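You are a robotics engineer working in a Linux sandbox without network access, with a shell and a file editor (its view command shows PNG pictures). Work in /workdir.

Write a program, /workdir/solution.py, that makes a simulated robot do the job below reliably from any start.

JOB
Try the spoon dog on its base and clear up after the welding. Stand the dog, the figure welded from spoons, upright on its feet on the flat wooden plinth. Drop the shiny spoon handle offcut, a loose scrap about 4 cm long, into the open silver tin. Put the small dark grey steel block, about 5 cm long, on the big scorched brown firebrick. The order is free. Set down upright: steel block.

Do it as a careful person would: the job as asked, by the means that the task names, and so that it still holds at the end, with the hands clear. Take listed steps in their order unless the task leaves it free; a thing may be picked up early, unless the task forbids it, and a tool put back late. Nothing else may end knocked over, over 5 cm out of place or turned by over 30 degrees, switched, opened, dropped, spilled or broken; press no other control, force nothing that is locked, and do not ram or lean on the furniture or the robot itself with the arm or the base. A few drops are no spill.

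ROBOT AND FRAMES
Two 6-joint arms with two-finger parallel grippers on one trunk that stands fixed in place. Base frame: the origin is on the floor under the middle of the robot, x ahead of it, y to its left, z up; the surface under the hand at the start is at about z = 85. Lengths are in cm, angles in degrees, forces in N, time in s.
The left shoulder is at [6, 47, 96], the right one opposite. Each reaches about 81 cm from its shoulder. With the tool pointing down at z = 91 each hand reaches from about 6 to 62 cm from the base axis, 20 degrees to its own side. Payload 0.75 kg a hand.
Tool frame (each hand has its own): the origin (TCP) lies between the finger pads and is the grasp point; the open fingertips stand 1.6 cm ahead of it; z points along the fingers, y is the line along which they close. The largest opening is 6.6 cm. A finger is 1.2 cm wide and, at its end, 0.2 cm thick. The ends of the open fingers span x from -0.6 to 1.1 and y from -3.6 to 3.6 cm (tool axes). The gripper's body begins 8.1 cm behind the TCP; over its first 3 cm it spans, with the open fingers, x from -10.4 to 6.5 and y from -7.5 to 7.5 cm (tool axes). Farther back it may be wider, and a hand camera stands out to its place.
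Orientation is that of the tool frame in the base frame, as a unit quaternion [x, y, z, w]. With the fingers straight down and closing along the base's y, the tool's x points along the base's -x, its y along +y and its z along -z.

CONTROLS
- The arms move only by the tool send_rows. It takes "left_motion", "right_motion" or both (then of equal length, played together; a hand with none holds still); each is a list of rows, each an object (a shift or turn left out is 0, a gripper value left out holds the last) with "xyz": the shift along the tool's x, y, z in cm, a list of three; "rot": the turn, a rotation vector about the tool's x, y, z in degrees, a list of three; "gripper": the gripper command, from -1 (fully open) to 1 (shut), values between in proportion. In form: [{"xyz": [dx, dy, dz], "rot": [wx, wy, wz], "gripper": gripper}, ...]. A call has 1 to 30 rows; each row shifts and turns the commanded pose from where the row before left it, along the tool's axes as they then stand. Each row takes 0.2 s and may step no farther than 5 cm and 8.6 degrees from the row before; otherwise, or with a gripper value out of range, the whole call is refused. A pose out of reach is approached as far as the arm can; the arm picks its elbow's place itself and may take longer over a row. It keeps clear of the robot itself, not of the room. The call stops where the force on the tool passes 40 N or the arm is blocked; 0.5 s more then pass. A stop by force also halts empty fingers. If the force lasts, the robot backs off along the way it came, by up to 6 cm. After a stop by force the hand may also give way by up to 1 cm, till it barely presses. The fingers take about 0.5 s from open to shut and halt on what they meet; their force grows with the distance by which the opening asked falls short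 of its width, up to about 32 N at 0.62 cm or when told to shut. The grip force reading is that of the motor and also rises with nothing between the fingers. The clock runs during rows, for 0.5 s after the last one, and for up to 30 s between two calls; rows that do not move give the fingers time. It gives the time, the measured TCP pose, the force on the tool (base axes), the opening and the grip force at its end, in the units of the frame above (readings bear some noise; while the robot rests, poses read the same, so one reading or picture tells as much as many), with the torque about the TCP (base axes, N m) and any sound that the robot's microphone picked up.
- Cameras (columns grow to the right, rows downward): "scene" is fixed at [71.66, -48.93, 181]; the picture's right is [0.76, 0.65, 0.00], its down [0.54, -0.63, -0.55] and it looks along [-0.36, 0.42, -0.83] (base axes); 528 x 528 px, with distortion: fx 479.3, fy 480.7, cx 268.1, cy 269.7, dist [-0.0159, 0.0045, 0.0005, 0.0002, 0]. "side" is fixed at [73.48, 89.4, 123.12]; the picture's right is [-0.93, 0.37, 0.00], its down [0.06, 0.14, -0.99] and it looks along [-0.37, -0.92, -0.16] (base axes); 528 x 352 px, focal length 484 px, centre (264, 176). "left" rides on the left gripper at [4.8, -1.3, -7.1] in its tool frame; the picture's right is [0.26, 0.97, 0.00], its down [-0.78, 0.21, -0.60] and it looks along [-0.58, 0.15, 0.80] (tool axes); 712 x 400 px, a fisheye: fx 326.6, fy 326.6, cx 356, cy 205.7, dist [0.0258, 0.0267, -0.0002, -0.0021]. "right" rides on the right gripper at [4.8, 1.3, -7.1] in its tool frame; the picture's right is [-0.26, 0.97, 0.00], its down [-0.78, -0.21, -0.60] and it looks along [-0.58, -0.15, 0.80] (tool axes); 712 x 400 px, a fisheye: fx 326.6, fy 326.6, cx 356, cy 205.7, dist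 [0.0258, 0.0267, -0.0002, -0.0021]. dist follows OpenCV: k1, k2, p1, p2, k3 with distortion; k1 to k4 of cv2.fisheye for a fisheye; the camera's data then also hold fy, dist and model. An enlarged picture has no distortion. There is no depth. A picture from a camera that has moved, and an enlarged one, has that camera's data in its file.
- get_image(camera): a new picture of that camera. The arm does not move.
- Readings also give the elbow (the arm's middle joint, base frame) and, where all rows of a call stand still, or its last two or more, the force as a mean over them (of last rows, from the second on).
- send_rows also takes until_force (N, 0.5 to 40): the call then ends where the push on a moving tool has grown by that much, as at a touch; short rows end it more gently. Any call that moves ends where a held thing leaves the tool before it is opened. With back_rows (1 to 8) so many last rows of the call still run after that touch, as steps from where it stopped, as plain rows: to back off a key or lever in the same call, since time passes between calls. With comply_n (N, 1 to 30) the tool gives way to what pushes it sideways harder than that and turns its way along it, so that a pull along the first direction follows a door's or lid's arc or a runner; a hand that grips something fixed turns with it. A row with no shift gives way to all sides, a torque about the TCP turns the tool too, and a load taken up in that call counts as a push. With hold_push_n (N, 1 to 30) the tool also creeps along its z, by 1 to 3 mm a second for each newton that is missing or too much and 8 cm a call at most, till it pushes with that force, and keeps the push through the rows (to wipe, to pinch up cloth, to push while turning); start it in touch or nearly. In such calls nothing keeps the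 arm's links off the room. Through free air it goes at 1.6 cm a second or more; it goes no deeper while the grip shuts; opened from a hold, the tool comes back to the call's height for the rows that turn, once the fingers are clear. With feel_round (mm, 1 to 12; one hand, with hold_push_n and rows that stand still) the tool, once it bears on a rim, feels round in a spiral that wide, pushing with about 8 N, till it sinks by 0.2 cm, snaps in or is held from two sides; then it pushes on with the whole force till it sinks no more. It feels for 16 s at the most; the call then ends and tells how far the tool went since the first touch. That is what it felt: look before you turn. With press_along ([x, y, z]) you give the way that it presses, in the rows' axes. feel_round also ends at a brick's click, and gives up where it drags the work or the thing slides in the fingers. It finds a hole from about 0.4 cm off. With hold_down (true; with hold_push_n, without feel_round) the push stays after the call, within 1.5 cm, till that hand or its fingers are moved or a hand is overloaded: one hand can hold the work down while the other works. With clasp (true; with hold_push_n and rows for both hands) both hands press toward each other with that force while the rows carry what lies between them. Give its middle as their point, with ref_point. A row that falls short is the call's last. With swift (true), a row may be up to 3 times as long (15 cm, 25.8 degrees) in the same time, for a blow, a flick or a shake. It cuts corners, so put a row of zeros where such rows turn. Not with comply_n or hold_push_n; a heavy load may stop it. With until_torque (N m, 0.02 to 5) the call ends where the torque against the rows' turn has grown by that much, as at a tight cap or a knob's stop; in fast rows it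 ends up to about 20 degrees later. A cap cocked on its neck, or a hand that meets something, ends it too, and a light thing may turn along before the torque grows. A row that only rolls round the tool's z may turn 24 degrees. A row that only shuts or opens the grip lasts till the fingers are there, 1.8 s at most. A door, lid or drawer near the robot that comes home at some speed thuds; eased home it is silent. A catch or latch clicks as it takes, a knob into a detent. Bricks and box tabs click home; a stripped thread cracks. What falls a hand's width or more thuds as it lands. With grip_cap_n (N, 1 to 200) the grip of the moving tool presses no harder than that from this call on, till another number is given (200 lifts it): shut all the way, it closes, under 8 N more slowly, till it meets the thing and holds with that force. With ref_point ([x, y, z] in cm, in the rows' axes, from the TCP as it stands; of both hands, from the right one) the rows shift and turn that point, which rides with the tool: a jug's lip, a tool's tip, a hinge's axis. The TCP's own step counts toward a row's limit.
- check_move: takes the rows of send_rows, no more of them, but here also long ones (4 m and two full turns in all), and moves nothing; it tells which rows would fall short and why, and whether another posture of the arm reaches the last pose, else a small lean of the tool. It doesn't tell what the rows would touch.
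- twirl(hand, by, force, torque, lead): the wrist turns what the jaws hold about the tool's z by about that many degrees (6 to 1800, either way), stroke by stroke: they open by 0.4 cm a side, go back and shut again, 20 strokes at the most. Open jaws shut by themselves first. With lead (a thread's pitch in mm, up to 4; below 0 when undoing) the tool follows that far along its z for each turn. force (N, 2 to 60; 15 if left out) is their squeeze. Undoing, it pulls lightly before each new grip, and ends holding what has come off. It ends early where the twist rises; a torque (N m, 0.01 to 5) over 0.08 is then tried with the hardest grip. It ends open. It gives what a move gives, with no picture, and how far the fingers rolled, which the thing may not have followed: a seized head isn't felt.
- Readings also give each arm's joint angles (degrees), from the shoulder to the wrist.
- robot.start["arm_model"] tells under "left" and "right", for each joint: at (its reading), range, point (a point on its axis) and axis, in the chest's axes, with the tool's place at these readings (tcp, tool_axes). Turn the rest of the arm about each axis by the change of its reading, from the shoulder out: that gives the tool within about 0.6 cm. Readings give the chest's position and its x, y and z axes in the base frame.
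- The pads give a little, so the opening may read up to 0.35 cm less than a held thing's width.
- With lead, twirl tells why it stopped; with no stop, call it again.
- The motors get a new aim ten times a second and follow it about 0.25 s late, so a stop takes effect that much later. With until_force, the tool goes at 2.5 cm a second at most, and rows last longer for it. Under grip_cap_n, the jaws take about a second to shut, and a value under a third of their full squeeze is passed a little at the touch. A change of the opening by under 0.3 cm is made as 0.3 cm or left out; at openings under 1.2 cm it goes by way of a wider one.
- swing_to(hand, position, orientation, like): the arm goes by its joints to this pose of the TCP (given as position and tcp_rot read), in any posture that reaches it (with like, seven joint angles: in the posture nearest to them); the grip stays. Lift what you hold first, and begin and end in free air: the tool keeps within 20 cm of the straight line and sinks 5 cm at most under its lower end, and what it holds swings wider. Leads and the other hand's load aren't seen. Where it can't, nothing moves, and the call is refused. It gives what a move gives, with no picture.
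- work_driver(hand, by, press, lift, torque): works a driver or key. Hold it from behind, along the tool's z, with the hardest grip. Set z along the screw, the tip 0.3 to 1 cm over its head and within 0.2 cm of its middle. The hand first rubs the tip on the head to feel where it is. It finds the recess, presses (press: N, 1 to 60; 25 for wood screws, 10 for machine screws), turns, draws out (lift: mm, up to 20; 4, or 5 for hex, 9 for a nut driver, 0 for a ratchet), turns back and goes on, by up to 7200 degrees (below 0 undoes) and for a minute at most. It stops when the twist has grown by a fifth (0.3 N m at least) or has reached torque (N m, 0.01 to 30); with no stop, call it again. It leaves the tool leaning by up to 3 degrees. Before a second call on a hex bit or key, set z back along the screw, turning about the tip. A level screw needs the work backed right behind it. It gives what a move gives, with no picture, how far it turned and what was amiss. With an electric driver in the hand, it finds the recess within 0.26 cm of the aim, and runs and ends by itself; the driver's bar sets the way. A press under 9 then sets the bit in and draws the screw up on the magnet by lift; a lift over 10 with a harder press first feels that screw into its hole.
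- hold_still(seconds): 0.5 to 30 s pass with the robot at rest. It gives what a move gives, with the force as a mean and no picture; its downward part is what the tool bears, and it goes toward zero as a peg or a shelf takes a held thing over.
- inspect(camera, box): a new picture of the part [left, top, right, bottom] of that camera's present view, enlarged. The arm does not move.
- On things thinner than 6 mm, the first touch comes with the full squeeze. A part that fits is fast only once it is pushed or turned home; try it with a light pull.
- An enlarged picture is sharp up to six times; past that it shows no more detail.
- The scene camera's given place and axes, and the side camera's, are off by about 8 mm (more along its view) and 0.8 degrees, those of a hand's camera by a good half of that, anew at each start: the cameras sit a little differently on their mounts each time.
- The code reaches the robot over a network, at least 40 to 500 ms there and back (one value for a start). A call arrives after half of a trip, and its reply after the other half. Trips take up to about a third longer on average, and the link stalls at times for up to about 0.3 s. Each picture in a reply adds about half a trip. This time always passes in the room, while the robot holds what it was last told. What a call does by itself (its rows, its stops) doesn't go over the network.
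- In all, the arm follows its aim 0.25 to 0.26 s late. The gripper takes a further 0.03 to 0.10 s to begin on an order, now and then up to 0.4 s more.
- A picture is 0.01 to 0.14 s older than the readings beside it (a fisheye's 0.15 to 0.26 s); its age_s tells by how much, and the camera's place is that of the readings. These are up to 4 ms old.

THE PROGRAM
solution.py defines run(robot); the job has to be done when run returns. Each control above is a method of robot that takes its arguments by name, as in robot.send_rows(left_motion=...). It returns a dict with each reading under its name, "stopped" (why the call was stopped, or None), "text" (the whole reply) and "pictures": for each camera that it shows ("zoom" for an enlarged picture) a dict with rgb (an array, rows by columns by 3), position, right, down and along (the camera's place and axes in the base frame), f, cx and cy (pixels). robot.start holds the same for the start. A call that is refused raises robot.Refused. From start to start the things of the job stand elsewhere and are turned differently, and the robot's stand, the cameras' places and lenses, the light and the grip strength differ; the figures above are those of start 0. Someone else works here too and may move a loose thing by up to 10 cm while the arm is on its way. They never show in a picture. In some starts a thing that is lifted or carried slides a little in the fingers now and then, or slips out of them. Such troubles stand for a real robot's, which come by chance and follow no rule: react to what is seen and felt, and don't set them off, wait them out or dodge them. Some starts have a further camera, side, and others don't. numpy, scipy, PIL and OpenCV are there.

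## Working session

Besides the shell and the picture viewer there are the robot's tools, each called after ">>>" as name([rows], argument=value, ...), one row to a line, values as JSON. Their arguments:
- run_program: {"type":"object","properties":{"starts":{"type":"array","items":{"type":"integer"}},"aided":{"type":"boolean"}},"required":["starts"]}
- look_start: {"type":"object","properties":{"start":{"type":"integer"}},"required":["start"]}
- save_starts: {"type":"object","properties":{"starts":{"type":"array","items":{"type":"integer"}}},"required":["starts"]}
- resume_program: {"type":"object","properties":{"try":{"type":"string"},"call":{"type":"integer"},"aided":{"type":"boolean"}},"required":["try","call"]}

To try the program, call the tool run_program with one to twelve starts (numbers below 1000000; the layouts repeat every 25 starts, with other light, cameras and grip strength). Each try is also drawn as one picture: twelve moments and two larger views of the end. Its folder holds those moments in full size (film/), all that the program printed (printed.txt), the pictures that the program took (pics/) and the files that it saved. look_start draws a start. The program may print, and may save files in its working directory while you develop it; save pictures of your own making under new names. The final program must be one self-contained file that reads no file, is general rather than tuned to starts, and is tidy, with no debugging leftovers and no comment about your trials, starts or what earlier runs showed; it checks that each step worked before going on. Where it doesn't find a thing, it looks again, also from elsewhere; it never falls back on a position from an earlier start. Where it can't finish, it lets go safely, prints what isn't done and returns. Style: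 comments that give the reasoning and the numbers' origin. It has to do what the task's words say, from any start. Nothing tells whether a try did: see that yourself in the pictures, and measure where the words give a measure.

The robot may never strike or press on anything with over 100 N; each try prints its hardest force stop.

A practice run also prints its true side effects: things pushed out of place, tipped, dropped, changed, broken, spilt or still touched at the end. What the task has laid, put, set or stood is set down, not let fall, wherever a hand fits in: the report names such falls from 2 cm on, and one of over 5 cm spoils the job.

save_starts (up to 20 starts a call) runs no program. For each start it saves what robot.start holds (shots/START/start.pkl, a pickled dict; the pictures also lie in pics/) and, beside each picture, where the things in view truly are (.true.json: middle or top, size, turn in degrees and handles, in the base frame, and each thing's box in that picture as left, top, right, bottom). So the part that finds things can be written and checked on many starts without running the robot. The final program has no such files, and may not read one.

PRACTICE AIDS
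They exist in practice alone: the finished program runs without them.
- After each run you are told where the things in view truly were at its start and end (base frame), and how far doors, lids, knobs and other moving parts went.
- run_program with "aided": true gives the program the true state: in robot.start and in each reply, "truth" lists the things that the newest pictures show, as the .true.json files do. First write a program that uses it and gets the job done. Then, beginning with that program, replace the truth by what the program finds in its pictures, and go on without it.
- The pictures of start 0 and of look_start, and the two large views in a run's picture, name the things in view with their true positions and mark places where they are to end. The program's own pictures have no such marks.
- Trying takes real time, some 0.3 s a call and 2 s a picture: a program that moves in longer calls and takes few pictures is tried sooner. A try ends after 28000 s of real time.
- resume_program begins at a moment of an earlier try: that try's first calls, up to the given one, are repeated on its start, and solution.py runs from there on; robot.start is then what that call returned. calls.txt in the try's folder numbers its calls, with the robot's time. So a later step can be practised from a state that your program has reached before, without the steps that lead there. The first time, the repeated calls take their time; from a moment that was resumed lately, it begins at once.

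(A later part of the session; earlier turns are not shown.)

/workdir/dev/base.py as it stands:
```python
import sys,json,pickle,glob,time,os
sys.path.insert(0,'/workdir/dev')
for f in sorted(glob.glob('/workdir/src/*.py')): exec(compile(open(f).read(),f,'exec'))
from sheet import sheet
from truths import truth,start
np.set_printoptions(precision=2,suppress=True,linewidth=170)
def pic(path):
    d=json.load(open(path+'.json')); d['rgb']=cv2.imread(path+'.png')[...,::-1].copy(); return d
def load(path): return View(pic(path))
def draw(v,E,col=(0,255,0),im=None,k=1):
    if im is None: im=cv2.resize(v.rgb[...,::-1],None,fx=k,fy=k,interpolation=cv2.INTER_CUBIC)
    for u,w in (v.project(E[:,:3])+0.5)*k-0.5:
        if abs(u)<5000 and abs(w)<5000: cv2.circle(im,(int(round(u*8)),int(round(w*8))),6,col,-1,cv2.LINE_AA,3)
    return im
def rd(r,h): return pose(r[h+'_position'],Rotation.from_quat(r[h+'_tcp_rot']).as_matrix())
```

>>> run_program(starts=[1012,1013,1014,1015,1016,1017,1018,1019,1020,1021,1022,1023])

```text
start 1012: the program ran to its end; ended at 350 s after 127 calls; force stops 0; side effects: none; picture: runs/045_start1012/film.png
truly, at the start (base frame, cm): spoon dog middle [43.6, -12.2, 96.2], turned -152.0 degrees; wooden plinth middle [38.5, -37.5, 88.2], turned 9.0 degrees; spoon handle offcut middle [30.4, 9.5, 87.5], turned -112.0 degrees; quench tin middle [71.5, -19.4, 90.7], turned 23.0 degrees; steel block middle [26.5, -7.6, 88.2], turned 2.0 degrees; scorched firebrick middle [41.9, 6.8, 88.5], turned -90.0 degrees; bent spoon leg middle [32.9, 36.7, 91.1], turned -80.0 degrees; welding plate middle [38.7, -15.3, 86.0], turned -90.0 degrees; teaspoon middle [31.5, 51.0, 85.4], turned -90.0 degrees; teaspoon middle [39.9, 48.5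, 85.4], turned -93.0 degrees; bent spoon leg middle [37.6, 29.5, 91.1], turned -110.0 degrees; teaspoon middle [44.7, 48.0, 85.4], turned -86.0 degrees; spoon handle middle [34.2, 62.5, 85.4], turned to 0.0 degrees (shut 0.0, open 90.0); spoon handle middle [39.2, 61.5, 85.4], turned to 0.0 degrees (shut 0.0, open 90.0); spoon handle middle [44.8, 61.5, 85.4], turned to 0.0 degrees (shut 0.0, open 90.0); earth clamp lever middle [26.3, 20.0, 89.8], turned to -1.0 degrees (shut 0.0, open 22.0)
truly, at the end (base frame, cm): spoon dog middle [39.3, -37.1, 98.7], turned -172.0 degrees; wooden plinth middle [38.5, -37.5, 88.2], turned 9.0 degrees; spoon handle offcut middle [72.0, -7.2, 85.5], turned 42.0 degrees; quench tin middle [71.5, -19.4, 90.7], turned 23.0 degrees; steel block middle [43.8, 7.3, 91.1], turned 30.0 degrees; scorched firebrick middle [41.9, 6.8, 88.5], turned -90.0 degrees; bent spoon leg middle [32.9, 36.7, 91.1], turned -80.0 degrees; teaspoon middle [31.5, 51.0, 85.4], turned -90.0 degrees; teaspoon middle [39.9, 48.5, 85.4], turned -93.0 degrees; bent spoon leg middle [37.6, 29.5, 91.1], turned -110.0 degrees; spoon handle middle [34.2, 62.5, 85.4], turned to 0.0 degrees (shut 0.0, open 90.0); teaspoon middle [44.7, 48.0, 85.4], turned -86.0 degrees; spoon handle middle [39.2, 61.5, 85.4], turned to 0.0 degrees (shut 0.0, open 90.0); earth clamp lever middle [26.3, 20.0, 89.8], turned to -1.0 degrees (shut 0.0, open 22.0); spoon handle middle [44.8, 61.5, 85.4], turned to 0.0 degrees (shut 0.0, open 90.0); earth clamp middle [26.3, 19.5, 86.2], turned -90.0 degrees
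truly, parts that move: spoon handle turns from 0 (shut) to 90 (open) degrees: 0 at the start, 0 to 0 on the way, 0 at the end; spoon handle turns from 0 (shut) to 90 (open) degrees: 0 at the start, 0 to 0 on the way, 0 at the end; spoon handle turns from 0 (shut) to 90 (open) degrees: 0 at the start, 0 to 0 on the way, 0 at the end; earth clamp lever turns from 0 (shut) to 22 (open) degrees: -1 at the start, -1.1 to -1 on the way, -1 at the end; lamp head turns from 0 (shut) to 60 (open) degrees: 0 at the start, 0 to 0 on the way, 0 at the end; lamp arm turns from 0 (shut) to 35 (open) degrees: 0 at the start, 0 to 0 on the way, 0 at the end; spoon handle turns from 0 (shut) to 90 (open) degrees: 0 at the start, 0 to 0 on the way, 0 at the end
the offcut is not where it should be
no hand can take the offcut to the tin
no hand can take the offcut to the tin
spoon dog to the plinth: done
steel block to the firebrick: done
offcut to the tin: NOT done

start 1013: the program ran to its end; ended at 398 s after 135 calls; force stops 0; side effects: none; picture: runs/045_start1013/film.png
truly, at the start (base frame, cm): spoon dog middle [43.6, -12.2, 96.2], turned -152.0 degrees; wooden plinth middle [36.6, -36.8, 88.2], turned 18.0 degrees; spoon handle offcut middle [30.4, 9.5, 87.5], turned -112.0 degrees; quench tin middle [70.1, -13.3, 90.7], turned -136.0 degrees; steel block middle [26.5, -14.3, 88.2], turned -42.0 degrees; scorched firebrick middle [41.9, 6.8, 88.5], turned -90.0 degrees; bent spoon leg middle [32.9, 36.7, 91.1], turned -80.0 degrees; teaspoon middle [31.5, 51.0, 85.4], turned -90.0 degrees; welding plate middle [38.7, -15.3, 86.0], turned -90.0 degrees; teaspoon middle [39.9, 48.5, 85.4], turned -93.0 degrees; bent spoon leg middle [37.6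, 29.5, 91.1], turned -110.0 degrees; teaspoon middle [44.7, 48.0, 85.4], turned -86.0 degrees; spoon handle middle [34.2, 62.5, 85.4], turned to 0.0 degrees (shut 0.0, open 90.0); spoon handle middle [39.2, 61.5, 85.4], turned to 0.0 degrees (shut 0.0, open 90.0); spoon handle middle [44.8, 61.5, 85.4], turned to 0.0 degrees (shut 0.0, open 90.0); earth clamp lever middle [26.3, 20.0, 89.8], turned to -1.0 degrees (shut 0.0, open 22.0)
truly, at the end (base frame, cm): spoon dog middle [37.3, -36.3, 98.7], turned -161.0 degrees; wooden plinth middle [36.6, -36.8, 88.2], turned 18.0 degrees; quench tin middle [70.1, -13.3, 90.7], turned -136.0 degrees; steel block middle [43.9, 7.3, 91.1], turned -165.0 degrees; scorched firebrick middle [41.9, 6.8, 88.5], turned -90.0 degrees; bent spoon leg middle [32.9, 36.7, 91.1], turned -80.0 degrees; teaspoon middle [31.5, 51.0, 85.4], turned -90.0 degrees; teaspoon middle [39.9, 48.5, 85.4], turned -93.0 degrees; bent spoon leg middle [37.6, 29.5, 91.1], turned -110.0 degrees; spoon handle middle [34.2, 62.5, 85.4], turned to 0.0 degrees (shut 0.0, open 90.0); teaspoon middle [44.7, 48.0, 85.4], turned -86.0 degrees; spoon handle middle [39.2, 61.5, 85.4], turned to 0.0 degrees (shut 0.0, open 90.0); earth clamp lever middle [26.3, 20.0, 89.8], turned to -1.0 degrees (shut 0.0, open 22.0); spoon handle middle [44.8, 61.5, 85.4], turned to 0.0 degrees (shut 0.0, open 90.0); earth clamp middle [26.3, 19.5, 86.2], turned -90.0 degrees; tablespoon middle [34.0, 73.4, 85.5], turned -89.0 degrees
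truly, parts that move: spoon handle turns from 0 (shut) to 90 (open) degrees: 0 at the start, 0 to 0 on the way, 0 at the end; spoon handle turns from 0 (shut) to 90 (open) degrees: 0 at the start, 0 to 0 on the way, 0 at the end; spoon handle turns from 0 (shut) to 90 (open) degrees: 0 at the start, 0 to 0 on the way, 0 at the end; earth clamp lever turns from 0 (shut) to 22 (open) degrees: -1 at the start, -1 to -1 on the way, -1 at the end; lamp head turns from 0 (shut) to 60 (open) degrees: 0 at the start, 0 to 0 on the way, 0 at the end; lamp arm turns from 0 (shut) to 35 (open) degrees: 0 at the start, 0 to 0 on the way, 0 at the end; spoon handle turns from 0 (shut) to 90 (open) degrees: 0 at the start, 0 to 0 on the way, 0 at the end; tape hook slides from 0 (shut) to 70 (open) mm: -0 at the start, -0 to -0 on the way, -0 at the end
spoon dog to the plinth: done
steel block to the firebrick: done
offcut to the tin: done

start 1014: the program ran to its end; ended at 338 s after 129 calls; force stops 0; side effects: none; picture: runs/045_start1014/film.png
truly, at the start (base frame, cm): spoon dog middle [48.6, 12.8, 96.2], turned -152.0 degrees; wooden plinth middle [38.6, -12.2, 88.2], turned 166.0 degrees; spoon handle offcut middle [35.4, 34.5, 87.5], turned -112.0 degrees; quench tin middle [73.8, 18.2, 90.7], turned -126.0 degrees; steel block middle [31.3, 10.5, 88.2], turned -131.0 degrees; scorched firebrick middle [46.9, 31.8, 88.5], turned -90.0 degrees; lamp arm middle [56.0, -55.4, 120.1], turned to 0.0 degrees (shut 0.0, open 35.0); earth clamp lever middle [31.3, 45.0, 89.8], turned to -1.0 degrees (shut 0.0, open 22.0); earth clamp middle [31.3, 44.6, 86.2], turned -90.0 degrees; welding plate middle [43.8, 9.7, 86.0], turned -90.0 degrees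; bent spoon leg middle [42.6, 54.5, 91.1], turned -110.0 degrees; lamp button middle [53.6, -56.2, 86.6], slid to -0.0 (shut 0.0, open 0.4); bent spoon leg middle [37.9, 61.7, 91.1], turned -80.0 degrees; pliers middle [54.8, 51.1, 85.8], turned 90.0 degrees
truly, at the end (base frame, cm): spoon dog middle [40.2, -10.7, 98.7], turned -179.0 degrees; wooden plinth middle [38.6, -12.2, 88.2], turned 166.0 degrees; spoon handle offcut middle [71.1, 19.2, 85.9], turned 57.0 degrees; quench tin middle [73.8, 18.2, 90.7], turned -126.0 degrees; steel block middle [48.4, 32.2, 91.1], turned -105.0 degrees; scorched firebrick middle [46.9, 31.8, 88.5], turned -90.0 degrees; earth clamp lever middle [31.3, 45.0, 89.8], turned to -1.0 degrees (shut 0.0, open 22.0); earth clamp middle [31.3, 44.6, 86.2], turned -90.0 degrees; bent spoon leg middle [42.6, 54.5, 91.1], turned -110.0 degrees; bent spoon leg middle [37.9, 61.7, 91.1], turned -80.0 degrees; lamp arm middle [56.0, -55.4, 120.1], turned to 0.0 degrees (shut 0.0, open 35.0); lamp button middle [53.6, -56.2, 86.6], slid to -0.0 (shut 0.0, open 0.4); pliers middle [54.8, 51.1, 85.8], turned 90.0 degrees; teaspoon middle [36.5, 76.0, 85.4], turned -90.0 degrees; teaspoon middle [44.9, 73.5, 85.4], turned -93.0 degrees
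truly, parts that move: lamp arm turns from 0 (shut) to 35 (open) degrees: 0 at the start, 0 to 0 on the way, 0 at the end; earth clamp lever turns from 0 (shut) to 22 (open) degrees: -1 at the start, -1 to -1 on the way, -1 at the end; lamp button slides from 0 (shut) to 4 (open) mm: -0 at the start, -0 to -0 on the way, -0 at the end; lamp head turns from 0 (shut) to 60 (open) degrees: 0 at the start, 0 to 0 on the way, 0 at the end; top bench drawer slides from 0 (shut) to 380 (open) mm: 0 at the start, 0 to 0 on the way, 0 at the end; tape hook slides from 0 (shut) to 70 (open) mm: -0 at the start, -0 to -0 on the way, -0 at the end
the steel block is not where it was
the steel block is not where it should be
spoon dog to the plinth: done
steel block to the firebrick: done
offcut to the tin: done

start 1015: the program ran to its end; ended at 252 s after 94 calls; force stops 0; side effects: none; picture: runs/045_start1015/film.png
truly, at the start (base frame, cm): spoon dog middle [43.6, 7.8, 96.2], turned -152.0 degrees; wooden plinth middle [35.7, -16.0, 88.2], turned -165.0 degrees; spoon handle offcut middle [30.4, 29.5, 87.5], turned -112.0 degrees; quench tin middle [65.3, 8.4, 90.7], turned 113.0 degrees; steel block middle [25.6, 10.2, 88.2], turned 31.0 degrees; scorched firebrick middle [41.9, 26.8, 88.5], turned -90.0 degrees; lamp arm middle [51.0, -60.4, 120.1], turned to 0.0 degrees (shut 0.0, open 35.0); earth clamp lever middle [26.3, 40.0, 89.8], turned to -1.0 degrees (shut 0.0, open 22.0); lamp head middle [23.8, -46.7, 149.3], turned to 0.0 degrees (shut 0.0, open 60.0); welding plate middle [38.8, 4.7, 86.0], turned -90.0 degrees; earth clamp middle [26.3, 39.6, 86.2], turned -90.0 degrees; lamp button middle [48.6, -61.2, 86.6], slid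 to -0.0 (shut 0.0, open 0.4); bent spoon leg middle [37.6, 49.5, 91.1], turned -110.0 degrees; bent spoon leg middle [32.9, 56.7, 91.1], turned -80.0 degrees; pliers middle [49.8, 46.1, 85.8], turned 90.0 degrees
truly, at the end (base frame, cm): spoon dog middle [36.4, -15.3, 98.7], turned -168.0 degrees; wooden plinth middle [35.7, -16.0, 88.2], turned -165.0 degrees; spoon handle offcut middle [66.2, 8.0, 85.9], turned 75.0 degrees; quench tin middle [65.3, 8.3, 90.7], turned 113.0 degrees; steel block middle [43.9, 27.5, 91.1], turned 59.0 degrees; scorched firebrick middle [41.9, 26.8, 88.5], turned -90.0 degrees; earth clamp lever middle [26.3, 40.0, 89.8], turned to -1.0 degrees (shut 0.0, open 22.0); bent spoon leg middle [32.9, 56.7, 91.1], turned -80.0 degrees; bent spoon leg middle [37.6, 49.5, 91.1], turned -110.0 degrees; earth clamp middle [26.3, 39.6, 86.2], turned -90.0 degrees; lamp arm middle [51.0, -60.4, 120.1], turned to 0.0 degrees (shut 0.0, open 35.0); lamp head middle [23.8, -46.7, 149.3], turned to 0.0 degrees (shut 0.0, open 60.0); teaspoon middle [31.5, 71.0, 85.4], turned -90.0 degrees; pliers middle [49.8, 46.1, 85.8], turned 90.0 degrees; teaspoon middle [39.9, 68.5, 85.4], turned -93.0 degrees; lamp button middle [48.6, -61.2, 86.6], slid to -0.0 (shut 0.0, open 0.4)
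truly, parts that move: lamp arm turns from 0 (shut) to 35 (open) degrees: 0 at the start, 0 to 0 on the way, 0 at the end; earth clamp lever turns from 0 (shut) to 22 (open) degrees: -1 at the start, -1.1 to -1 on the way, -1 at the end; lamp head turns from 0 (shut) to 60 (open) degrees: 0 at the start, 0 to 0 on the way, 0 at the end; lamp button slides from 0 (shut) to 4 (open) mm: -0 at the start, -0 to -0 on the way, -0 at the end; top bench drawer slides from 0 (shut) to 380 (open) mm: 0 at the start, 0 to 0 on the way, 0 at the end; tape hook slides from 0 (shut) to 70 (open) mm: -0 at the start, -0 to -0 on the way, -0 at the end
spoon dog to the plinth: done
steel block to the firebrick: done
offcut to the tin: done

start 1016: the program ran to its end; ended at 296 s after 109 calls; force stops 0; side effects: none; picture: runs/045_start1016/film.png
truly, at the start (base frame, cm): spoon dog middle [43.6, -12.2, 96.2], turned -152.0 degrees; wooden plinth middle [37.6, -32.2, 88.2], turned 6.0 degrees; spoon handle offcut middle [30.4, 9.5, 87.5], turned -112.0 degrees; quench tin middle [73.2, -21.7, 90.7], turned -67.0 degrees; steel block middle [25.3, -11.4, 88.2], turned -53.0 degrees; scorched firebrick middle [41.9, 6.8, 88.5], turned -90.0 degrees; bent spoon leg middle [32.9, 36.7, 91.1], turned -80.0 degrees; welding plate middle [38.7, -15.3, 86.0], turned -90.0 degrees; teaspoon middle [31.5, 51.0, 85.4], turned -90.0 degrees; teaspoon middle [39.9, 48.5, 85.4], turned -93.0 degrees; bent spoon leg middle [37.6, 29.5, 91.1], turned -110.0 degrees; teaspoon middle [44.7, 48.0, 85.4], turned -86.0 degrees; spoon handle middle [34.2, 62.5, 85.4], turned to 0.0 degrees (shut 0.0, open 90.0); spoon handle middle [39.2, 61.5, 85.4], turned to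 0.0 degrees (shut 0.0, open 90.0); spoon handle middle [44.8, 61.5, 85.4], turned to 0.0 degrees (shut 0.0, open 90.0); earth clamp lever middle [26.3, 20.0, 89.8], turned to -1.0 degrees (shut 0.0, open 22.0)
truly, at the end (base frame, cm): spoon dog middle [38.5, -31.8, 98.7], turned -173.0 degrees; wooden plinth middle [37.6, -32.2, 88.2], turned 6.0 degrees; spoon handle offcut middle [73.8, -20.9, 85.9], turned 125.0 degrees; quench tin middle [73.2, -21.7, 90.7], turned -67.0 degrees; steel block middle [42.6, 6.0, 91.1], turned 166.0 degrees; scorched firebrick middle [41.9, 6.8, 88.5], turned -90.0 degrees; bent spoon leg middle [32.9, 36.7, 91.1], turned -80.0 degrees; teaspoon middle [31.5, 51.0, 85.4], turned -90.0 degrees; teaspoon middle [39.9, 48.5, 85.4], turned -93.0 degrees; bent spoon leg middle [37.6, 29.5, 91.1], turned -110.0 degrees; spoon handle middle [34.2, 62.5, 85.4], turned to 0.0 degrees (shut 0.0, open 90.0); teaspoon middle [44.7, 48.0, 85.4], turned -86.0 degrees; spoon handle middle [39.2, 61.5, 85.4], turned to 0.0 degrees (shut 0.0, open 90.0); earth clamp lever middle [26.3, 20.0, 89.8], turned to -1.0 degrees (shut 0.0, open 22.0); spoon handle middle [44.8, 61.5, 85.4], turned to 0.0 degrees (shut 0.0, open 90.0); earth clamp middle [26.3, 19.6, 86.2], turned -90.0 degrees
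truly, parts that move: spoon handle turns from 0 (shut) to 90 (open) degrees: 0 at the start, 0 to 0 on the way, 0 at the end; spoon handle turns from 0 (shut) to 90 (open) degrees: 0 at the start, 0 to 0 on the way, 0 at the end; spoon handle turns from 0 (shut) to 90 (open) degrees: 0 at the start, 0 to 0 on the way, 0 at the end; earth clamp lever turns from 0 (shut) to 22 (open) degrees: -1 at the start, -1 to -1 on the way, -1 at the end; lamp head turns from 0 (shut) to 60 (open) degrees: 0 at the start, 0 to 0 on the way, 0 at the end; lamp arm turns from 0 (shut) to 35 (open) degrees: 0 at the start, 0 to 0 on the way, 0 at the end; spoon handle turns from 0 (shut) to 90 (open) degrees: 0 at the start, 0 to 0 on the way, 0 at the end
the steel block is not where it was
spoon dog to the plinth: done
steel block to the firebrick: done
offcut to the tin: done

start 1017: the program ran to its end; ended at 232 s after 104 calls; force stops 0; side effects: none; picture: runs/045_start1017/film.png
truly, at the start (base frame, cm): spoon dog middle [48.6, -17.2, 96.2], turned -152.0 degrees; wooden plinth middle [44.1, -40.0, 88.2], turned 7.0 degrees; spoon handle offcut middle [35.4, 4.5, 87.5], turned -112.0 degrees; quench tin middle [72.0, -27.9, 90.7], turned 87.0 degrees; steel block middle [29.8, -6.6, 88.2], turned 152.0 degrees; scorched firebrick middle [46.9, 1.8, 88.5], turned -90.0 degrees; teaspoon middle [36.5, 46.0, 85.4], turned -90.0 degrees; bent spoon leg middle [37.9, 31.7, 91.1], turned -80.0 degrees; welding plate middle [43.8, -20.3, 86.0], turned -90.0 degrees; spoon handle middle [39.1, 57.5, 85.4], turned to 0.0 degrees (shut 0.0, open 90.0); teaspoon middle [44.9, 43.5, 85.4], turned -93.0 degrees; spoon handle middle [44.2, 56.5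, 85.4], turned to 0.0 degrees (shut 0.0, open 90.0); teaspoon middle [49.6, 43.0, 85.4], turned -86.0 degrees; spoon handle middle [49.8, 56.5, 85.4], turned to 0.0 degrees (shut 0.0, open 90.0); bent spoon leg middle [42.6, 24.5, 91.1], turned -110.0 degrees; tablespoon middle [39.0, 68.4, 85.5], turned -89.0 degrees
truly, at the end (base frame, cm): spoon dog middle [45.1, -39.4, 98.7], turned -172.0 degrees; wooden plinth middle [44.1, -40.0, 88.2], turned 7.0 degrees; spoon handle offcut middle [72.8, -26.8, 85.9], turned -18.0 degrees; quench tin middle [72.0, -27.9, 90.7], turned 87.0 degrees; steel block middle [47.2, 2.2, 91.1], turned -166.0 degrees; scorched firebrick middle [46.9, 1.8, 88.5], turned -90.0 degrees; teaspoon middle [36.5, 46.0, 85.4], turned -90.0 degrees; bent spoon leg middle [37.9, 31.7, 91.1], turned -80.0 degrees; spoon handle middle [39.1, 57.5, 85.4], turned to 0.0 degrees (shut 0.0, open 90.0); teaspoon middle [44.9, 43.5, 85.4], turned -93.0 degrees; spoon handle middle [44.2, 56.5, 85.4], turned to 0.0 degrees (shut 0.0, open 90.0); bent spoon leg middle [42.6, 24.5, 91.1], turned -110.0 degrees; teaspoon middle [49.6, 43.0, 85.4], turned -86.0 degrees; tablespoon middle [39.0, 68.4, 85.5], turned -89.0 degrees; spoon handle middle [49.8, 56.5, 85.4], turned to 0.0 degrees (shut 0.0, open 90.0); earth clamp lever middle [31.3, 15.0, 89.8], turned to -1.0 degrees (shut 0.0, open 22.0)
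truly, parts that move: spoon handle turns from 0 (shut) to 90 (open) degrees: 0 at the start, 0 to 0 on the way, 0 at the end; spoon handle turns from 0 (shut) to 90 (open) degrees: 0 at the start, 0 to 0 on the way, 0 at the end; spoon handle turns from 0 (shut) to 90 (open) degrees: 0 at the start, 0 to 0 on the way, 0 at the end; earth clamp lever turns from 0 (shut) to 22 (open) degrees: -1 at the start, -1 to -1 on the way, -1 at the end; spoon handle turns from 0 (shut) to 90 (open) degrees: 0 at the start, 0 to 0 on the way, 0 at the end; top bench drawer slides from 0 (shut) to 380 (open) mm: 0 at the start, 0 to 0 on the way, 0 at the end
spoon dog to the plinth: done
steel block to the firebrick: done
offcut to the tin: done

start 1018: the program ran to its end; ended at 258 s after 95 calls; force stops 0; side effects: none; picture: runs/045_start1018/film.png
truly, at the start (base frame, cm): spoon dog middle [43.6, 12.8, 96.2], turned -152.0 degrees; wooden plinth middle [35.5, -8.8, 88.2], turned -172.0 degrees; spoon handle offcut middle [30.4, 34.5, 87.5], turned -112.0 degrees; quench tin middle [66.5, 8.5, 90.7], turned 170.0 degrees; steel block middle [25.7, 14.1, 88.2], turned -101.0 degrees; scorched firebrick middle [41.9, 31.8, 88.5], turned -90.0 degrees; lamp arm middle [51.0, -55.4, 120.1], turned to 0.0 degrees (shut 0.0, open 35.0); welding plate middle [38.8, 9.7, 86.0], turned -90.0 degrees; lamp head middle [23.8, -41.7, 149.3], turned to 0.0 degrees (shut 0.0, open 60.0); earth clamp lever middle [26.3, 45.0, 89.8], turned to -1.0 degrees (shut 0.0, open 22.0); lamp button middle [48.6, -56.2, 86.6], slid to -0.0 (shut 0.0, open 0.4); earth clamp middle [26.3, 44.6, 86.2], turned -90.0 degrees; bent spoon leg middle [37.6, 54.5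, 91.1], turned -110.0 degrees
truly, at the end (base frame, cm): spoon dog middle [36.3, -8.5, 98.7], turned -170.0 degrees; wooden plinth middle [35.5, -8.8, 88.2], turned -172.0 degrees; spoon handle offcut middle [65.8, 6.5, 85.9], turned 105.0 degrees; quench tin middle [66.5, 8.5, 90.7], turned 170.0 degrees; steel block middle [43.8, 32.4, 91.1], turned -62.0 degrees; scorched firebrick middle [41.9, 31.8, 88.5], turned -90.0 degrees; earth clamp lever middle [26.3, 45.0, 89.8], turned to -1.0 degrees (shut 0.0, open 22.0); earth clamp middle [26.3, 44.6, 86.2], turned -90.0 degrees; bent spoon leg middle [37.6, 54.5, 91.1], turned -110.0 degrees; lamp arm middle [51.0, -55.4, 120.1], turned to 0.0 degrees (shut 0.0, open 35.0); bent spoon leg middle [32.9, 61.7, 91.1], turned -80.0 degrees; lamp head middle [23.8, -41.7, 149.3], turned to 0.0 degrees (shut 0.0, open 60.0); lamp button middle [48.6, -56.2, 86.6], slid to -0.0 (shut 0.0, open 0.4); pliers middle [49.8, 51.1, 85.8], turned 90.0 degrees
truly, parts that move: lamp arm turns from 0 (shut) to 35 (open) degrees: 0 at the start, 0 to 0 on the way, 0 at the end; lamp head turns from 0 (shut) to 60 (open) degrees: 0 at the start, 0 to 0 on the way, 0 at the end; earth clamp lever turns from 0 (shut) to 22 (open) degrees: -1 at the start, -1 to -1 on the way, -1 at the end; lamp button slides from 0 (shut) to 4 (open) mm: -0 at the start, -0 to -0 on the way, -0 at the end; top bench drawer slides from 0 (shut) to 380 (open) mm: 0 at the start, 0 to 0 on the way, 0 at the end; tape hook slides from 0 (shut) to 70 (open) mm: -0 at the start, -0 to -0 on the way, -0 at the end
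spoon dog to the plinth: done
steel block to the firebrick: done
offcut to the tin: done

start 1019: the program ran to its end; ended at 292 s after 108 calls; force stops 0; side effects: none; picture: runs/045_start1019/film.png
truly, at the start (base frame, cm): spoon dog middle [43.6, -12.2, 96.2], turned -152.0 degrees; wooden plinth middle [34.4, -31.5, 88.2], turned -175.0 degrees; spoon handle offcut middle [30.4, 9.5, 87.5], turned -112.0 degrees; quench tin middle [72.9, -20.3, 90.7], turned -173.0 degrees; steel block middle [26.8, -11.7, 88.2], turned 175.0 degrees; scorched firebrick middle [41.9, 6.8, 88.5], turned -90.0 degrees; bent spoon leg middle [32.9, 36.7, 91.1], turned -80.0 degrees; teaspoon middle [31.5, 51.0, 85.4], turned -90.0 degrees; teaspoon middle [39.9, 48.5, 85.4], turned -93.0 degrees; welding plate middle [38.8, -15.3, 86.0], turned -90.0 degrees; bent spoon leg middle [37.6, 29.5, 91.1], turned -110.0 degrees; teaspoon middle [44.6, 48.0, 85.4], turned -86.0 degrees; spoon handle middle [34.1, 62.5, 85.4], turned to 0.0 degrees (shut 0.0, open 90.0); spoon handle middle [39.2, 61.5, 85.4], turned to 0.0 degrees (shut 0.0, open 90.0); spoon handle middle [44.8, 61.5, 85.4], turned to 0.0 degrees (shut 0.0, open 90.0); earth clamp lever middle [26.3, 20.0, 89.8], turned to -1.0 degrees (shut 0.0, open 22.0)
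truly, at the end (base frame, cm): spoon dog middle [34.9, -30.5, 98.7], turned -169.0 degrees; wooden plinth middle [34.4, -31.5, 88.2], turned -175.0 degrees; spoon handle offcut middle [73.6, -21.5, 85.9], turned -7.0 degrees; quench tin middle [72.9, -20.3, 90.7], turned -173.0 degrees; steel block middle [43.7, 7.3, 91.1], turned -179.0 degrees; scorched firebrick middle [41.9, 6.8, 88.5], turned -90.0 degrees; bent spoon leg middle [32.9, 36.7, 91.1], turned -80.0 degrees; teaspoon middle [31.5, 51.0, 85.4], turned -90.0 degrees; teaspoon middle [39.9, 48.5, 85.4], turned -93.0 degrees; spoon handle middle [34.1, 62.5, 85.4], turned to 0.0 degrees (shut 0.0, open 90.0); bent spoon leg middle [37.6, 29.5, 91.1], turned -110.0 degrees; spoon handle middle [39.2, 61.5, 85.4], turned to 0.0 degrees (shut 0.0, open 90.0); teaspoon middle [44.6, 48.0, 85.4], turned -86.0 degrees; earth clamp lever middle [26.3, 20.0, 89.8], turned to -1.0 degrees (shut 0.0, open 22.0); spoon handle middle [44.8, 61.5, 85.4], turned to 0.0 degrees (shut 0.0, open 90.0); earth clamp middle [26.3, 19.6, 86.2], turned -90.0 degrees
truly, parts that move: spoon handle turns from 0 (shut) to 90 (open) degrees: 0 at the start, 0 to 0 on the way, 0 at the end; spoon handle turns from 0 (shut) to 90 (open) degrees: 0 at the start, 0 to 0 on the way, 0 at the end; spoon handle turns from 0 (shut) to 90 (open) degrees: 0 at the start, 0 to 0 on the way, 0 at the end; earth clamp lever turns from 0 (shut) to 22 (open) degrees: -1 at the start, -1.1 to -1 on the way, -1 at the end; lamp head turns from 0 (shut) to 60 (open) degrees: 0 at the start, 0 to 0 on the way, 0 at the end; lamp arm turns from 0 (shut) to 35 (open) degrees: 0 at the start, 0 to 0 on the way, 0 at the end; spoon handle turns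 from 0 (shut) to 90 (open) degrees: 0 at the start, 0 to 0 on the way, 0 at the end
spoon dog to the plinth: done
steel block to the firebrick: done
offcut to the tin: done

start 1020: the program ran to its end; ended at 220 s after 98 calls; force stops 0; side effects: none; picture: runs/045_start1020/film.png
truly, at the start (base frame, cm): spoon dog middle [43.6, 7.8, 96.2], turned -152.0 degrees; wooden plinth middle [39.9, -17.9, 88.2], turned -173.0 degrees; spoon handle offcut middle [30.4, 29.5, 87.5], turned -112.0 degrees; quench tin middle [67.2, 8.8, 90.7], turned 103.0 degrees; steel block middle [28.0, 17.0, 88.2], turned -90.0 degrees; scorched firebrick middle [41.9, 26.8, 88.5], turned -90.0 degrees; lamp arm middle [51.0, -60.4, 120.1], turned to 0.0 degrees (shut 0.0, open 35.0); earth clamp lever middle [26.3, 40.0, 89.8], turned to -1.0 degrees (shut 0.0, open 22.0); earth clamp middle [26.3, 39.6, 86.2], turned -90.0 degrees; bent spoon leg middle [37.6, 49.5, 91.1], turned -110.0 degrees; lamp button middle [48.6, -61.2, 86.6], slid to -0.0 (shut 0.0, open 0.4); bent spoon leg middle [32.9, 56.7, 91.1], turned -80.0 degrees; welding plate middle [38.8, 4.7, 86.0], turned -90.0 degrees; pliers middle [49.8, 46.1, 85.8], turned 90.0 degrees; broken firebrick middle [59.9, 41.0, 86.5], turned -90.0 degrees
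truly, at the end (base frame, cm): spoon dog middle [40.7, -17.3, 98.7], turned -170.0 degrees; wooden plinth middle [39.9, -17.9, 88.2], turned -173.0 degrees; spoon handle offcut middle [67.7, 9.2, 85.9], turned -74.0 degrees; quench tin middle [67.2, 8.8, 90.7], turned 103.0 degrees; steel block middle [43.6, 27.4, 91.1], turned -60.0 degrees; scorched firebrick middle [41.9, 26.8, 88.5], turned -90.0 degrees; earth clamp lever middle [26.3, 40.0, 89.8], turned to -1.0 degrees (shut 0.0, open 22.0); bent spoon leg middle [37.6, 49.5, 91.1], turned -110.0 degrees; earth clamp middle [26.3, 39.6, 86.2], turned -90.0 degrees; lamp arm middle [51.0, -60.4, 120.1], turned to 0.0 degrees (shut 0.0, open 35.0); pliers middle [49.8, 46.1, 85.8], turned 90.0 degrees; lamp button middle [48.6, -61.2, 86.6], slid to -0.0 (shut 0.0, open 0.4)
truly, parts that move: lamp arm turns from 0 (shut) to 35 (open) degrees: 0 at the start, 0 to 0 on the way, 0 at the end; earth clamp lever turns from 0 (shut) to 22 (open) degrees: -1 at the start, -1 to -1 on the way, -1 at the end; lamp button slides from 0 (shut) to 4 (open) mm: -0 at the start, -0 to -0 on the way, -0 at the end; lamp head turns from 0 (shut) to 60 (open) degrees: 0 at the start, 0 to 0 on the way, 0 at the end; top bench drawer slides from 0 (shut) to 380 (open) mm: 0 at the start, 0 to 0 on the way, 0 at the end; tape hook slides from 0 (shut) to 70 (open) mm: -0 at the start, -0 to -0 on the way, -0 at the end
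spoon dog to the plinth: done
steel block to the firebrick: done
offcut to the tin: done

start 1021: the program ran to its end; ended at 236 s after 104 calls; force stops 0; side effects: none; picture: runs/045_start1021/film.png
truly, at the start (base frame, cm): spoon dog middle [43.6, -12.2, 96.2], turned -152.0 degrees; wooden plinth middle [39.7, -32.3, 88.2], turned 172.0 degrees; spoon handle offcut middle [30.4, 9.5, 87.5], turned -112.0 degrees; quench tin middle [73.0, -19.1, 90.7], turned -56.0 degrees; steel block middle [27.5, -6.8, 88.2], turned 17.0 degrees; scorched firebrick middle [41.9, 6.8, 88.5], turned -90.0 degrees; bent spoon leg middle [32.9, 36.7, 91.1], turned -80.0 degrees; welding plate middle [38.8, -15.3, 86.0], turned -90.0 degrees; teaspoon middle [31.5, 51.0, 85.4], turned -90.0 degrees; teaspoon middle [39.9, 48.5, 85.4], turned -93.0 degrees; bent spoon leg middle [37.6, 29.5, 91.1], turned -110.0 degrees; teaspoon middle [44.6, 48.0, 85.4], turned -86.0 degrees; spoon handle middle [34.1, 62.5, 85.4], turned to 0.0 degrees (shut 0.0, open 90.0); spoon handle middle [39.2, 61.5, 85.4], turned to 0.0 degrees (shut 0.0, open 90.0); spoon handle middle [44.8, 61.5, 85.4], turned to 0.0 degrees (shut 0.0, open 90.0); earth clamp lever middle [26.3, 20.0, 89.8], turned to -1.0 degrees (shut 0.0, open 22.0)
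truly, at the end (base frame, cm): spoon dog middle [40.4, -32.4, 98.7], turned 173.0 degrees; wooden plinth middle [39.7, -32.3, 88.2], turned 172.0 degrees; spoon handle offcut middle [74.4, -21.8, 85.9], turned 39.0 degrees; quench tin middle [73.0, -19.1, 90.7], turned -56.0 degrees; steel block middle [43.9, 7.4, 91.1], turned 0.0 degrees; scorched firebrick middle [41.9, 6.8, 88.5], turned -90.0 degrees; bent spoon leg middle [32.9, 36.7, 91.1], turned -80.0 degrees; teaspoon middle [31.5, 51.0, 85.4], turned -90.0 degrees; teaspoon middle [39.9, 48.5, 85.4], turned -93.0 degrees; spoon handle middle [34.1, 62.5, 85.4], turned to 0.0 degrees (shut 0.0, open 90.0); bent spoon leg middle [37.6, 29.5, 91.1], turned -110.0 degrees; spoon handle middle [39.2, 61.5, 85.4], turned to 0.0 degrees (shut 0.0, open 90.0); teaspoon middle [44.6, 48.0, 85.4], turned -86.0 degrees; earth clamp lever middle [26.3, 20.0, 89.8], turned to -1.0 degrees (shut 0.0, open 22.0); spoon handle middle [44.8, 61.5, 85.4], turned to 0.0 degrees (shut 0.0, open 90.0); earth clamp middle [26.3, 19.6, 86.2], turned -90.0 degrees
truly, parts that move: spoon handle turns from 0 (shut) to 90 (open) degrees: 0 at the start, 0 to 0 on the way, 0 at the end; spoon handle turns from 0 (shut) to 90 (open) degrees: 0 at the start, 0 to 0 on the way, 0 at the end; spoon handle turns from 0 (shut) to 90 (open) degrees: 0 at the start, 0 to 0 on the way, 0 at the end; earth clamp lever turns from 0 (shut) to 22 (open) degrees: -1 at the start, -1.1 to -1 on the way, -1 at the end; lamp head turns from 0 (shut) to 60 (open) degrees: 0 at the start, 0 to 0 on the way, 0 at the end; lamp arm turns from 0 (shut) to 35 (open) degrees: 0 at the start, 0 to 0 on the way, 0 at the end; top bench drawer slides from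 0 (shut) to 380 (open) mm: 0 at the start, 0 to 0 on the way, 0 at the end; spoon handle turns from 0 (shut) to 90 (open) degrees: 0 at the start, 0 to 0 on the way, 0 at the end
spoon dog to the plinth: done
steel block to the firebrick: done
offcut to the tin: done

start 1022: the program ran to its end; ended at 253 s after 99 calls; force stops 0; side effects: none; picture: runs/045_start1022/film.png
truly, at the start (base frame, cm): spoon dog middle [43.6, 17.8, 96.2], turned -152.0 degrees; wooden plinth middle [35.8, -4.7, 88.2], turned -171.0 degrees; spoon handle offcut middle [30.4, 39.5, 87.5], turned -112.0 degrees; quench tin middle [74.3, 22.3, 90.7], turned 10.0 degrees; steel block middle [25.2, 30.7, 88.2], turned 27.0 degrees; scorched firebrick middle [41.9, 36.8, 88.5], turned -90.0 degrees; lamp arm middle [51.0, -50.4, 120.1], turned to 0.0 degrees (shut 0.0, open 35.0); earth clamp lever middle [26.3, 50.0, 89.8], turned to -1.0 degrees (shut 0.0, open 22.0); bent spoon leg middle [37.6, 59.5, 91.1], turned -110.0 degrees; earth clamp middle [26.3, 49.6, 86.2], turned -90.0 degrees; lamp button middle [48.6, -51.2, 86.6], slid to -0.0 (shut 0.0, open 0.4); lamp head middle [23.8, -36.7, 149.3], turned to 0.0 degrees (shut 0.0, open 60.0); bent spoon leg middle [32.9, 66.7, 91.1], turned -80.0 degrees; pliers middle [49.8, 56.1, 85.8], turned 90.0 degrees; welding plate middle [38.8, 14.7, 86.0], turned -90.0 degrees; broken firebrick middle [59.9, 51.0, 86.5], turned -90.0 degrees
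truly, at the end (base frame, cm): spoon dog middle [36.7, -4.3, 98.7], turned -171.0 degrees; wooden plinth middle [35.8, -4.7, 88.2], turned -171.0 degrees; spoon handle offcut middle [73.5, 19.0, 85.9], turned -16.0 degrees; quench tin middle [74.3, 22.3, 90.7], turned 10.0 degrees; steel block middle [44.9, 31.2, 91.1], turned 32.0 degrees; scorched firebrick middle [42.9, 30.7, 88.5], turned -87.0 degrees; earth clamp lever middle [26.3, 50.0, 89.8], turned to -1.0 degrees (shut 0.0, open 22.0); earth clamp middle [26.3, 49.6, 86.2], turned -90.0 degrees; lamp arm middle [51.0, -50.4, 120.1], turned to 0.0 degrees (shut 0.0, open 35.0); bent spoon leg middle [37.6, 59.5, 91.1], turned -110.0 degrees; bent spoon leg middle [32.9, 66.7, 91.1], turned -80.0 degrees; lamp head middle [23.8, -36.7, 149.3], turned to 0.0 degrees (shut 0.0, open 60.0); lamp button middle [48.6, -51.2, 86.6], slid to -0.0 (shut 0.0, open 0.4); pliers middle [49.8, 56.1, 85.8], turned 90.0 degrees
truly, parts that move: lamp arm turns from 0 (shut) to 35 (open) degrees: 0 at the start, 0 to 0 on the way, 0 at the end; earth clamp lever turns from 0 (shut) to 22 (open) degrees: -1 at the start, -1 to -1 on the way, -1 at the end; lamp button slides from 0 (shut) to 4 (open) mm: -0 at the start, -0 to -0 on the way, -0 at the end; lamp head turns from 0 (shut) to 60 (open) degrees: 0 at the start, 0 to 0 on the way, 0 at the end; top bench drawer slides from 0 (shut) to 380 (open) mm: 0 at the start, 0 to 0 on the way, 0 at the end; tape hook slides from 0 (shut) to 70 (open) mm: -0 at the start, -0 to -0 on the way, -0 at the end
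the firebrick is not where it was
spoon dog to the plinth: done
steel block to the firebrick: done
offcut to the tin: done

start 1023: the program ran to its end; ended at 243 s after 99 calls; force stops 0; side effects: none; picture: runs/045_start1023/film.png
truly, at the start (base frame, cm): spoon dog middle [43.6, 7.8, 96.2], turned -152.0 degrees; wooden plinth middle [36.8, -15.6, 88.2], turned 10.0 degrees; spoon handle offcut middle [30.4, 29.5, 87.5], turned -112.0 degrees; quench tin middle [68.0, 6.3, 90.7], turned -155.0 degrees; steel block middle [25.9, 18.0, 88.2], turned -162.0 degrees; scorched firebrick middle [41.9, 26.8, 88.5], turned -90.0 degrees; lamp arm middle [51.0, -60.4, 120.1], turned to 0.0 degrees (shut 0.0, open 35.0); earth clamp lever middle [26.3, 40.0, 89.8], turned to -1.0 degrees (shut 0.0, open 22.0); welding plate middle [38.8, 4.7, 86.0], turned -90.0 degrees; earth clamp middle [26.3, 39.6, 86.2], turned -90.0 degrees; lamp button middle [48.6, -61.2, 86.6], slid to -0.0 (shut 0.0, open 0.4); bent spoon leg middle [37.6, 49.5, 91.1], turned -110.0 degrees; bent spoon leg middle [32.9, 56.7, 91.1], turned -80.0 degrees; pliers middle [49.8, 46.1, 85.8], turned 90.0 degrees
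truly, at the end (base frame, cm): spoon dog middle [37.4, -15.1, 98.7], turned -167.0 degrees; wooden plinth middle [36.8, -15.6, 88.2], turned 10.0 degrees; spoon handle offcut middle [67.4, 9.3, 85.9], turned -164.0 degrees; quench tin middle [68.1, 6.2, 90.7], turned -155.0 degrees; steel block middle [43.5, 27.5, 91.1], turned -135.0 degrees; scorched firebrick middle [41.9, 26.8, 88.5], turned -90.0 degrees; earth clamp lever middle [26.3, 40.0, 89.8], turned to -1.0 degrees (shut 0.0, open 22.0); bent spoon leg middle [32.9, 56.7, 91.1], turned -80.0 degrees; bent spoon leg middle [37.6, 49.5, 91.1], turned -110.0 degrees; earth clamp middle [26.3, 39.6, 86.2], turned -90.0 degrees; lamp arm middle [51.0, -60.4, 120.1], turned to 0.0 degrees (shut 0.0, open 35.0); pliers middle [49.8, 46.1, 85.8], turned 90.0 degrees; lamp button middle [48.6, -61.2, 86.6], slid to -0.0 (shut 0.0, open 0.4)
truly, parts that move: lamp arm turns from 0 (shut) to 35 (open) degrees: 0 at the start, 0 to 0 on the way, 0 at the end; earth clamp lever turns from 0 (shut) to 22 (open) degrees: -1 at the start, -1 to -1 on the way, -1 at the end; lamp button slides from 0 (shut) to 4 (open) mm: -0 at the start, -0 to -0 on the way, -0 at the end; lamp head turns from 0 (shut) to 60 (open) degrees: 0 at the start, 0 to 0 on the way, 0 at the end; top bench drawer slides from 0 (shut) to 380 (open) mm: 0 at the start, 0 to 0 on the way, 0 at the end; tape hook slides from 0 (shut) to 70 (open) mm: -0 at the start, -0 to -0 on the way, -0 at the end
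spoon dog to the plinth: done
steel block to the firebrick: done
offcut to the tin: done
```

View /workdir/runs/045_start1012/film.png

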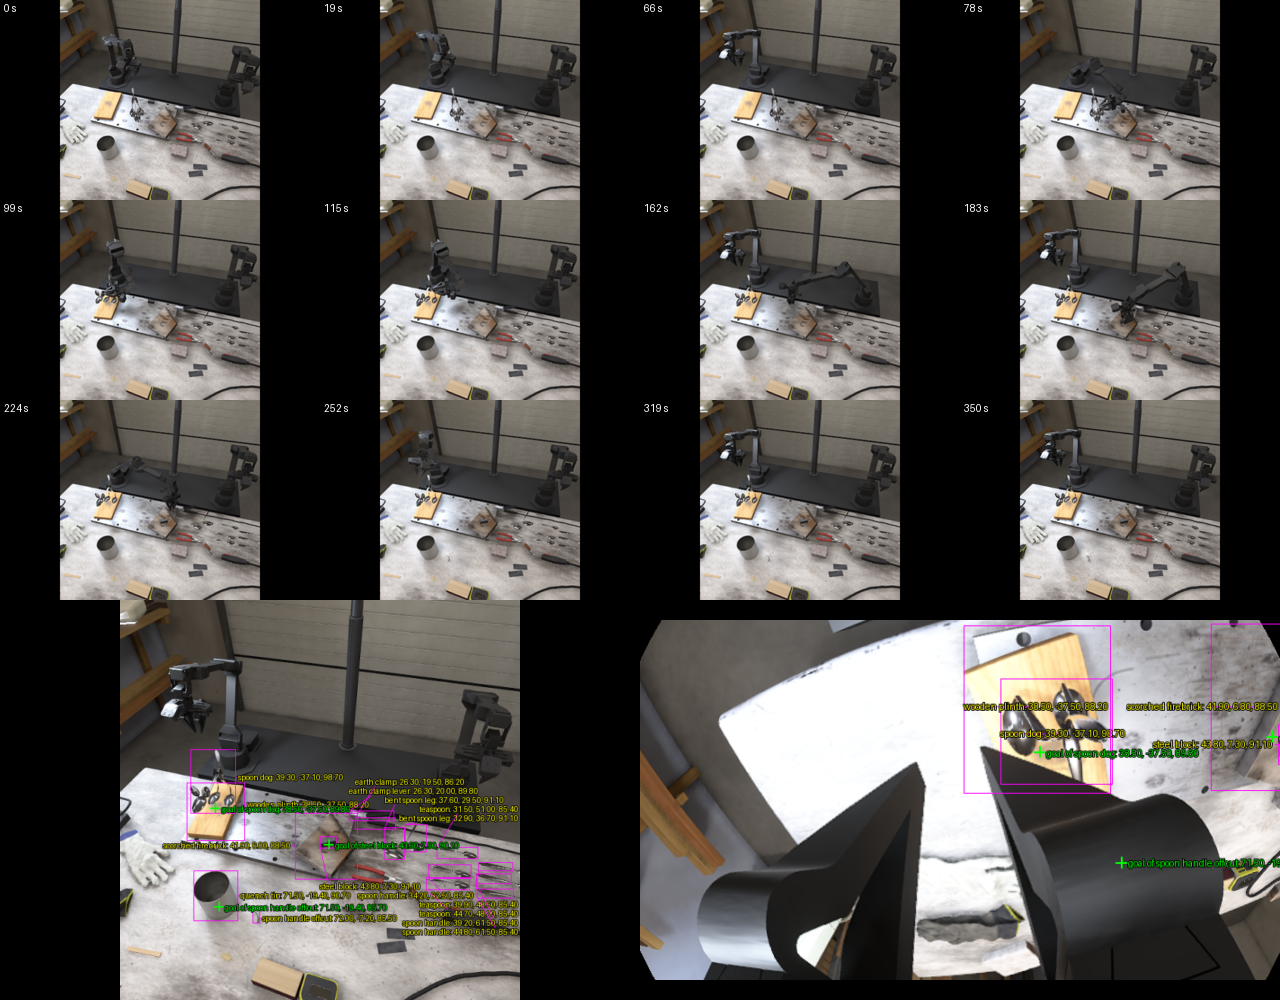

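```bash
cd /workdir; cat runs/045_start1012/calls.txt | sed -n 70,130p | cut -c1-150; ls runs/045_start1012 runs/045_start1012/pics | tr '\n' ' ' | sed 's/[0-9a-z_]*\.json //g'; cat dev/replay.py
```

```text
70 203.3 s send_rows
71 210.7 s send_rows
72 215.7 s send_rows
73 215.9 s get_image
74 216.6 s inspect
75 220.0 s send_rows
76 220.2 s get_image
77 220.8 s inspect
78 223.9 s send_rows
79 225.3 s send_rows
80 225.5 s get_image
81 226.0 s inspect
82 227.9 s send_rows
83 235.9 s send_rows
84 240.3 s send_rows
85 242.1 s send_rows
86 244.8 s send_rows
87 252.1 s send_rows
88 255.5 s send_rows
89 255.7 s inspect
90 256.1 s inspect
91 256.4 s inspect
92 256.8 s inspect
93 257.1 s inspect
94 257.5 s inspect
95 269.8 s send_rows
96 270.0 s get_image
97 281.4 s send_rows
98 281.6 s inspect
99 281.9 s inspect
100 282.3 s inspect
101 282.7 s inspect
102 283.0 s inspect
103 283.4 s inspect
104 296.8 s send_rows
105 297.1 s get_image
106 309.7 s send_rows
107 310.0 s inspect
108 310.3 s inspect
109 310.7 s inspect
110 311.1 s inspect
111 311.4 s inspect
112 311.8 s inspect
113 319.3 s inspect
114 319.7 s inspect
115 320.0 s inspect
116 320.4 s inspect
117 320.7 s inspect
118 321.1 s inspect
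119 334.8 s send_rows
120 335.1 s get_image
121 348.1 s send_rows
122 348.3 s inspect
123 348.7 s inspect
124 349.1 s inspect
125 349.4 s inspect
126 349.8 s inspect
127 350.2 s inspect
runs/045_start1012: calls.txt film film.png pics printed.txt solution.py  runs/045_start1012/pics: 000_left.png 000_right.png 000_scene.png 000_side.png 003_zoom.png 004_zoom.png 005_zoom.png 007_zoom.png 008_zoom.png 009_zoom.png 012_right.png 016_left.png 023_right.png 024_zoom.png 026_right.png 028_zoom.png 032_right.png 033_zoom.png 037_right.png 038_zoom.png 043_right.png 044_zoom.png 048_right.png 049_zoom.png 054_right.png 055_zoom.png 061_left.png 062_zoom.png 064_left.png 065_zoom.png 070_left.png 071_zoom.png 075_left.png 076_zoom.png 084_left.png 085_zoom.png 092_right.png 093_zoom.png 095_right.png 096_zoom.png 100_right.png 101_zoom.png 111_zoom.png 112_zoom.png 113_zoom.png 114_zoom.png 115_zoom.png 116_zoom.png 119_right.png 121_zoom.png 122_zoom.png 123_zoom.png 124_zoom.png 125_zoom.png 126_zoom.png 129_left.png 131_zoom.png 132_zoom.png 133_zoom.png 134_zoom.png 135_zoom.png 136_zoom.png 137_zoom.png 139_zoom.png 140_zoom.png 141_zoom.png 142_zoom.png 143_zoom.png 145_left.png 148_zoom.png 149_zoom.png 150_zoom.png 151_zoom.png 152_zoom.png 153_zoom.png # vision-only replay of an unlogged run from its pictures
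from base import *
S0=start(0)
class Fake:
    def __init__(s,d):
        s.d='/workdir/runs/'+d+'/pics/'
        s.files=sorted(f[:-4] for f in glob.glob(s.d+'*.png') if not os.path.basename(f).startswith('000'))
        s.told={h:inverse(rd(S0,h))@View(S0['pictures'][h]).frame for h in('left','right')}
        s.start={'pictures':{k:pic(s.d+'000_'+k) for k in('scene','left','right')}}
        for h in('left','right'):
            T=View(s.start['pictures'][h]).frame@inverse(s.told[h])
            s.start.update({h+'_position':T[:3,3],h+'_tcp_rot':Rotation.from_matrix(T[:3,:3]).as_quat(),h+'_finger_gap':6.59,h+'_grip_force':0})
    def file(s,n): return [f for f in s.files if int(os.path.basename(f)[:3])==n][0]
    def get_image(s,camera): return {'pictures':{camera:pic(s.file(s.next))}}
    def inspect(s,camera,box): return {'pictures':{'zoom':pic(s.file(s.next))}}
def hand(room,n,gap):
    f=room.robot.file(n); side=f.split('_')[-1]; arm=room.arms[side=='right']; room.robot.next=n
    arm.read=load(f).frame@inverse(room.robot.told[side]); arm.gap=gap
    v=arm.look(room.bench); v.n=n; return arm,v
def zoom(room,n):
    room.robot.next=n; v=room.enlarged([0,0,1,1]); v.n=n; return v
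def survey(d):
    R=Fake(d); room=Room(R); nums=[(int(os.path.basename(f)[:3]),f.split('_')[-1]) for f in R.files]
    k=[i for i,(n,t) in enumerate(nums) if t!='zoom'][0]
    for a in room.arms: a.read=a.home
    views=room.find_plate([zoom(room,n) for n,_ in nums[:k]])
    for shape, floor in ((TIN, BENCH), (DOG, PLATE_TOP), (PLINTH, PLATE_TOP), (BRICK, PLATE_TOP)): room.seek(shape, views, floors=[floor])
    room.bench.draw([view.without(room.parts(room.at)) for view in views])
    for n,_ in nums[k:k+2]: views.append(hand(room,n,6.59)[1])
    room.arms[1].read=room.arms[1].home
    for shape in (BLOCK,OFFCUT): room.seek(shape,views,floors=[PLATE_TOP])
    return room,nums[k+2:]
def crops(items,S=400,C=4,k0=1.5):
    ims=[]
    for v,shape,T,label in items:
        im=v.rgb[...,::-1].copy(); im[v.open==0]=(im[v.open==0]*.7+np.array([0,0,50])).astype(np.uint8)
        E=carried(T,shape.edges); E=E[faces(v,E)]; uv=v.project(E[:,:3]); u=uv.clip(0,v.open.shape[::-1]); c=(u.min(0)+u.max(0))/2; rad=max(20,np.ptp(u,axis=0).max()*(k0 if shape.small else .6)); k=S/(2*rad)
        M=np.array([[k,0,S/2-k*c[0]],[0,k,S/2-k*c[1]]]); im=cv2.warpAffine(im,M,(S,S),flags=cv2.INTER_CUBIC)
        for u in uv@M[:,:2].T+M[:,2]: cv2.circle(im,tuple(u.astype(int)),1,(0,255,0),-1)
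        cv2.putText(im,f'{label} {score(shape,[v],T):.2f}',(4,16),0,.5,(0,255,255),1); ims.append(im)
    while len(ims)%C: ims.append(ims[0]*0)
    cv2.imwrite('../view/a.png',np.vstack([np.hstack(ims[i:i+C]) for i in range(0,len(ims),C)]))
```

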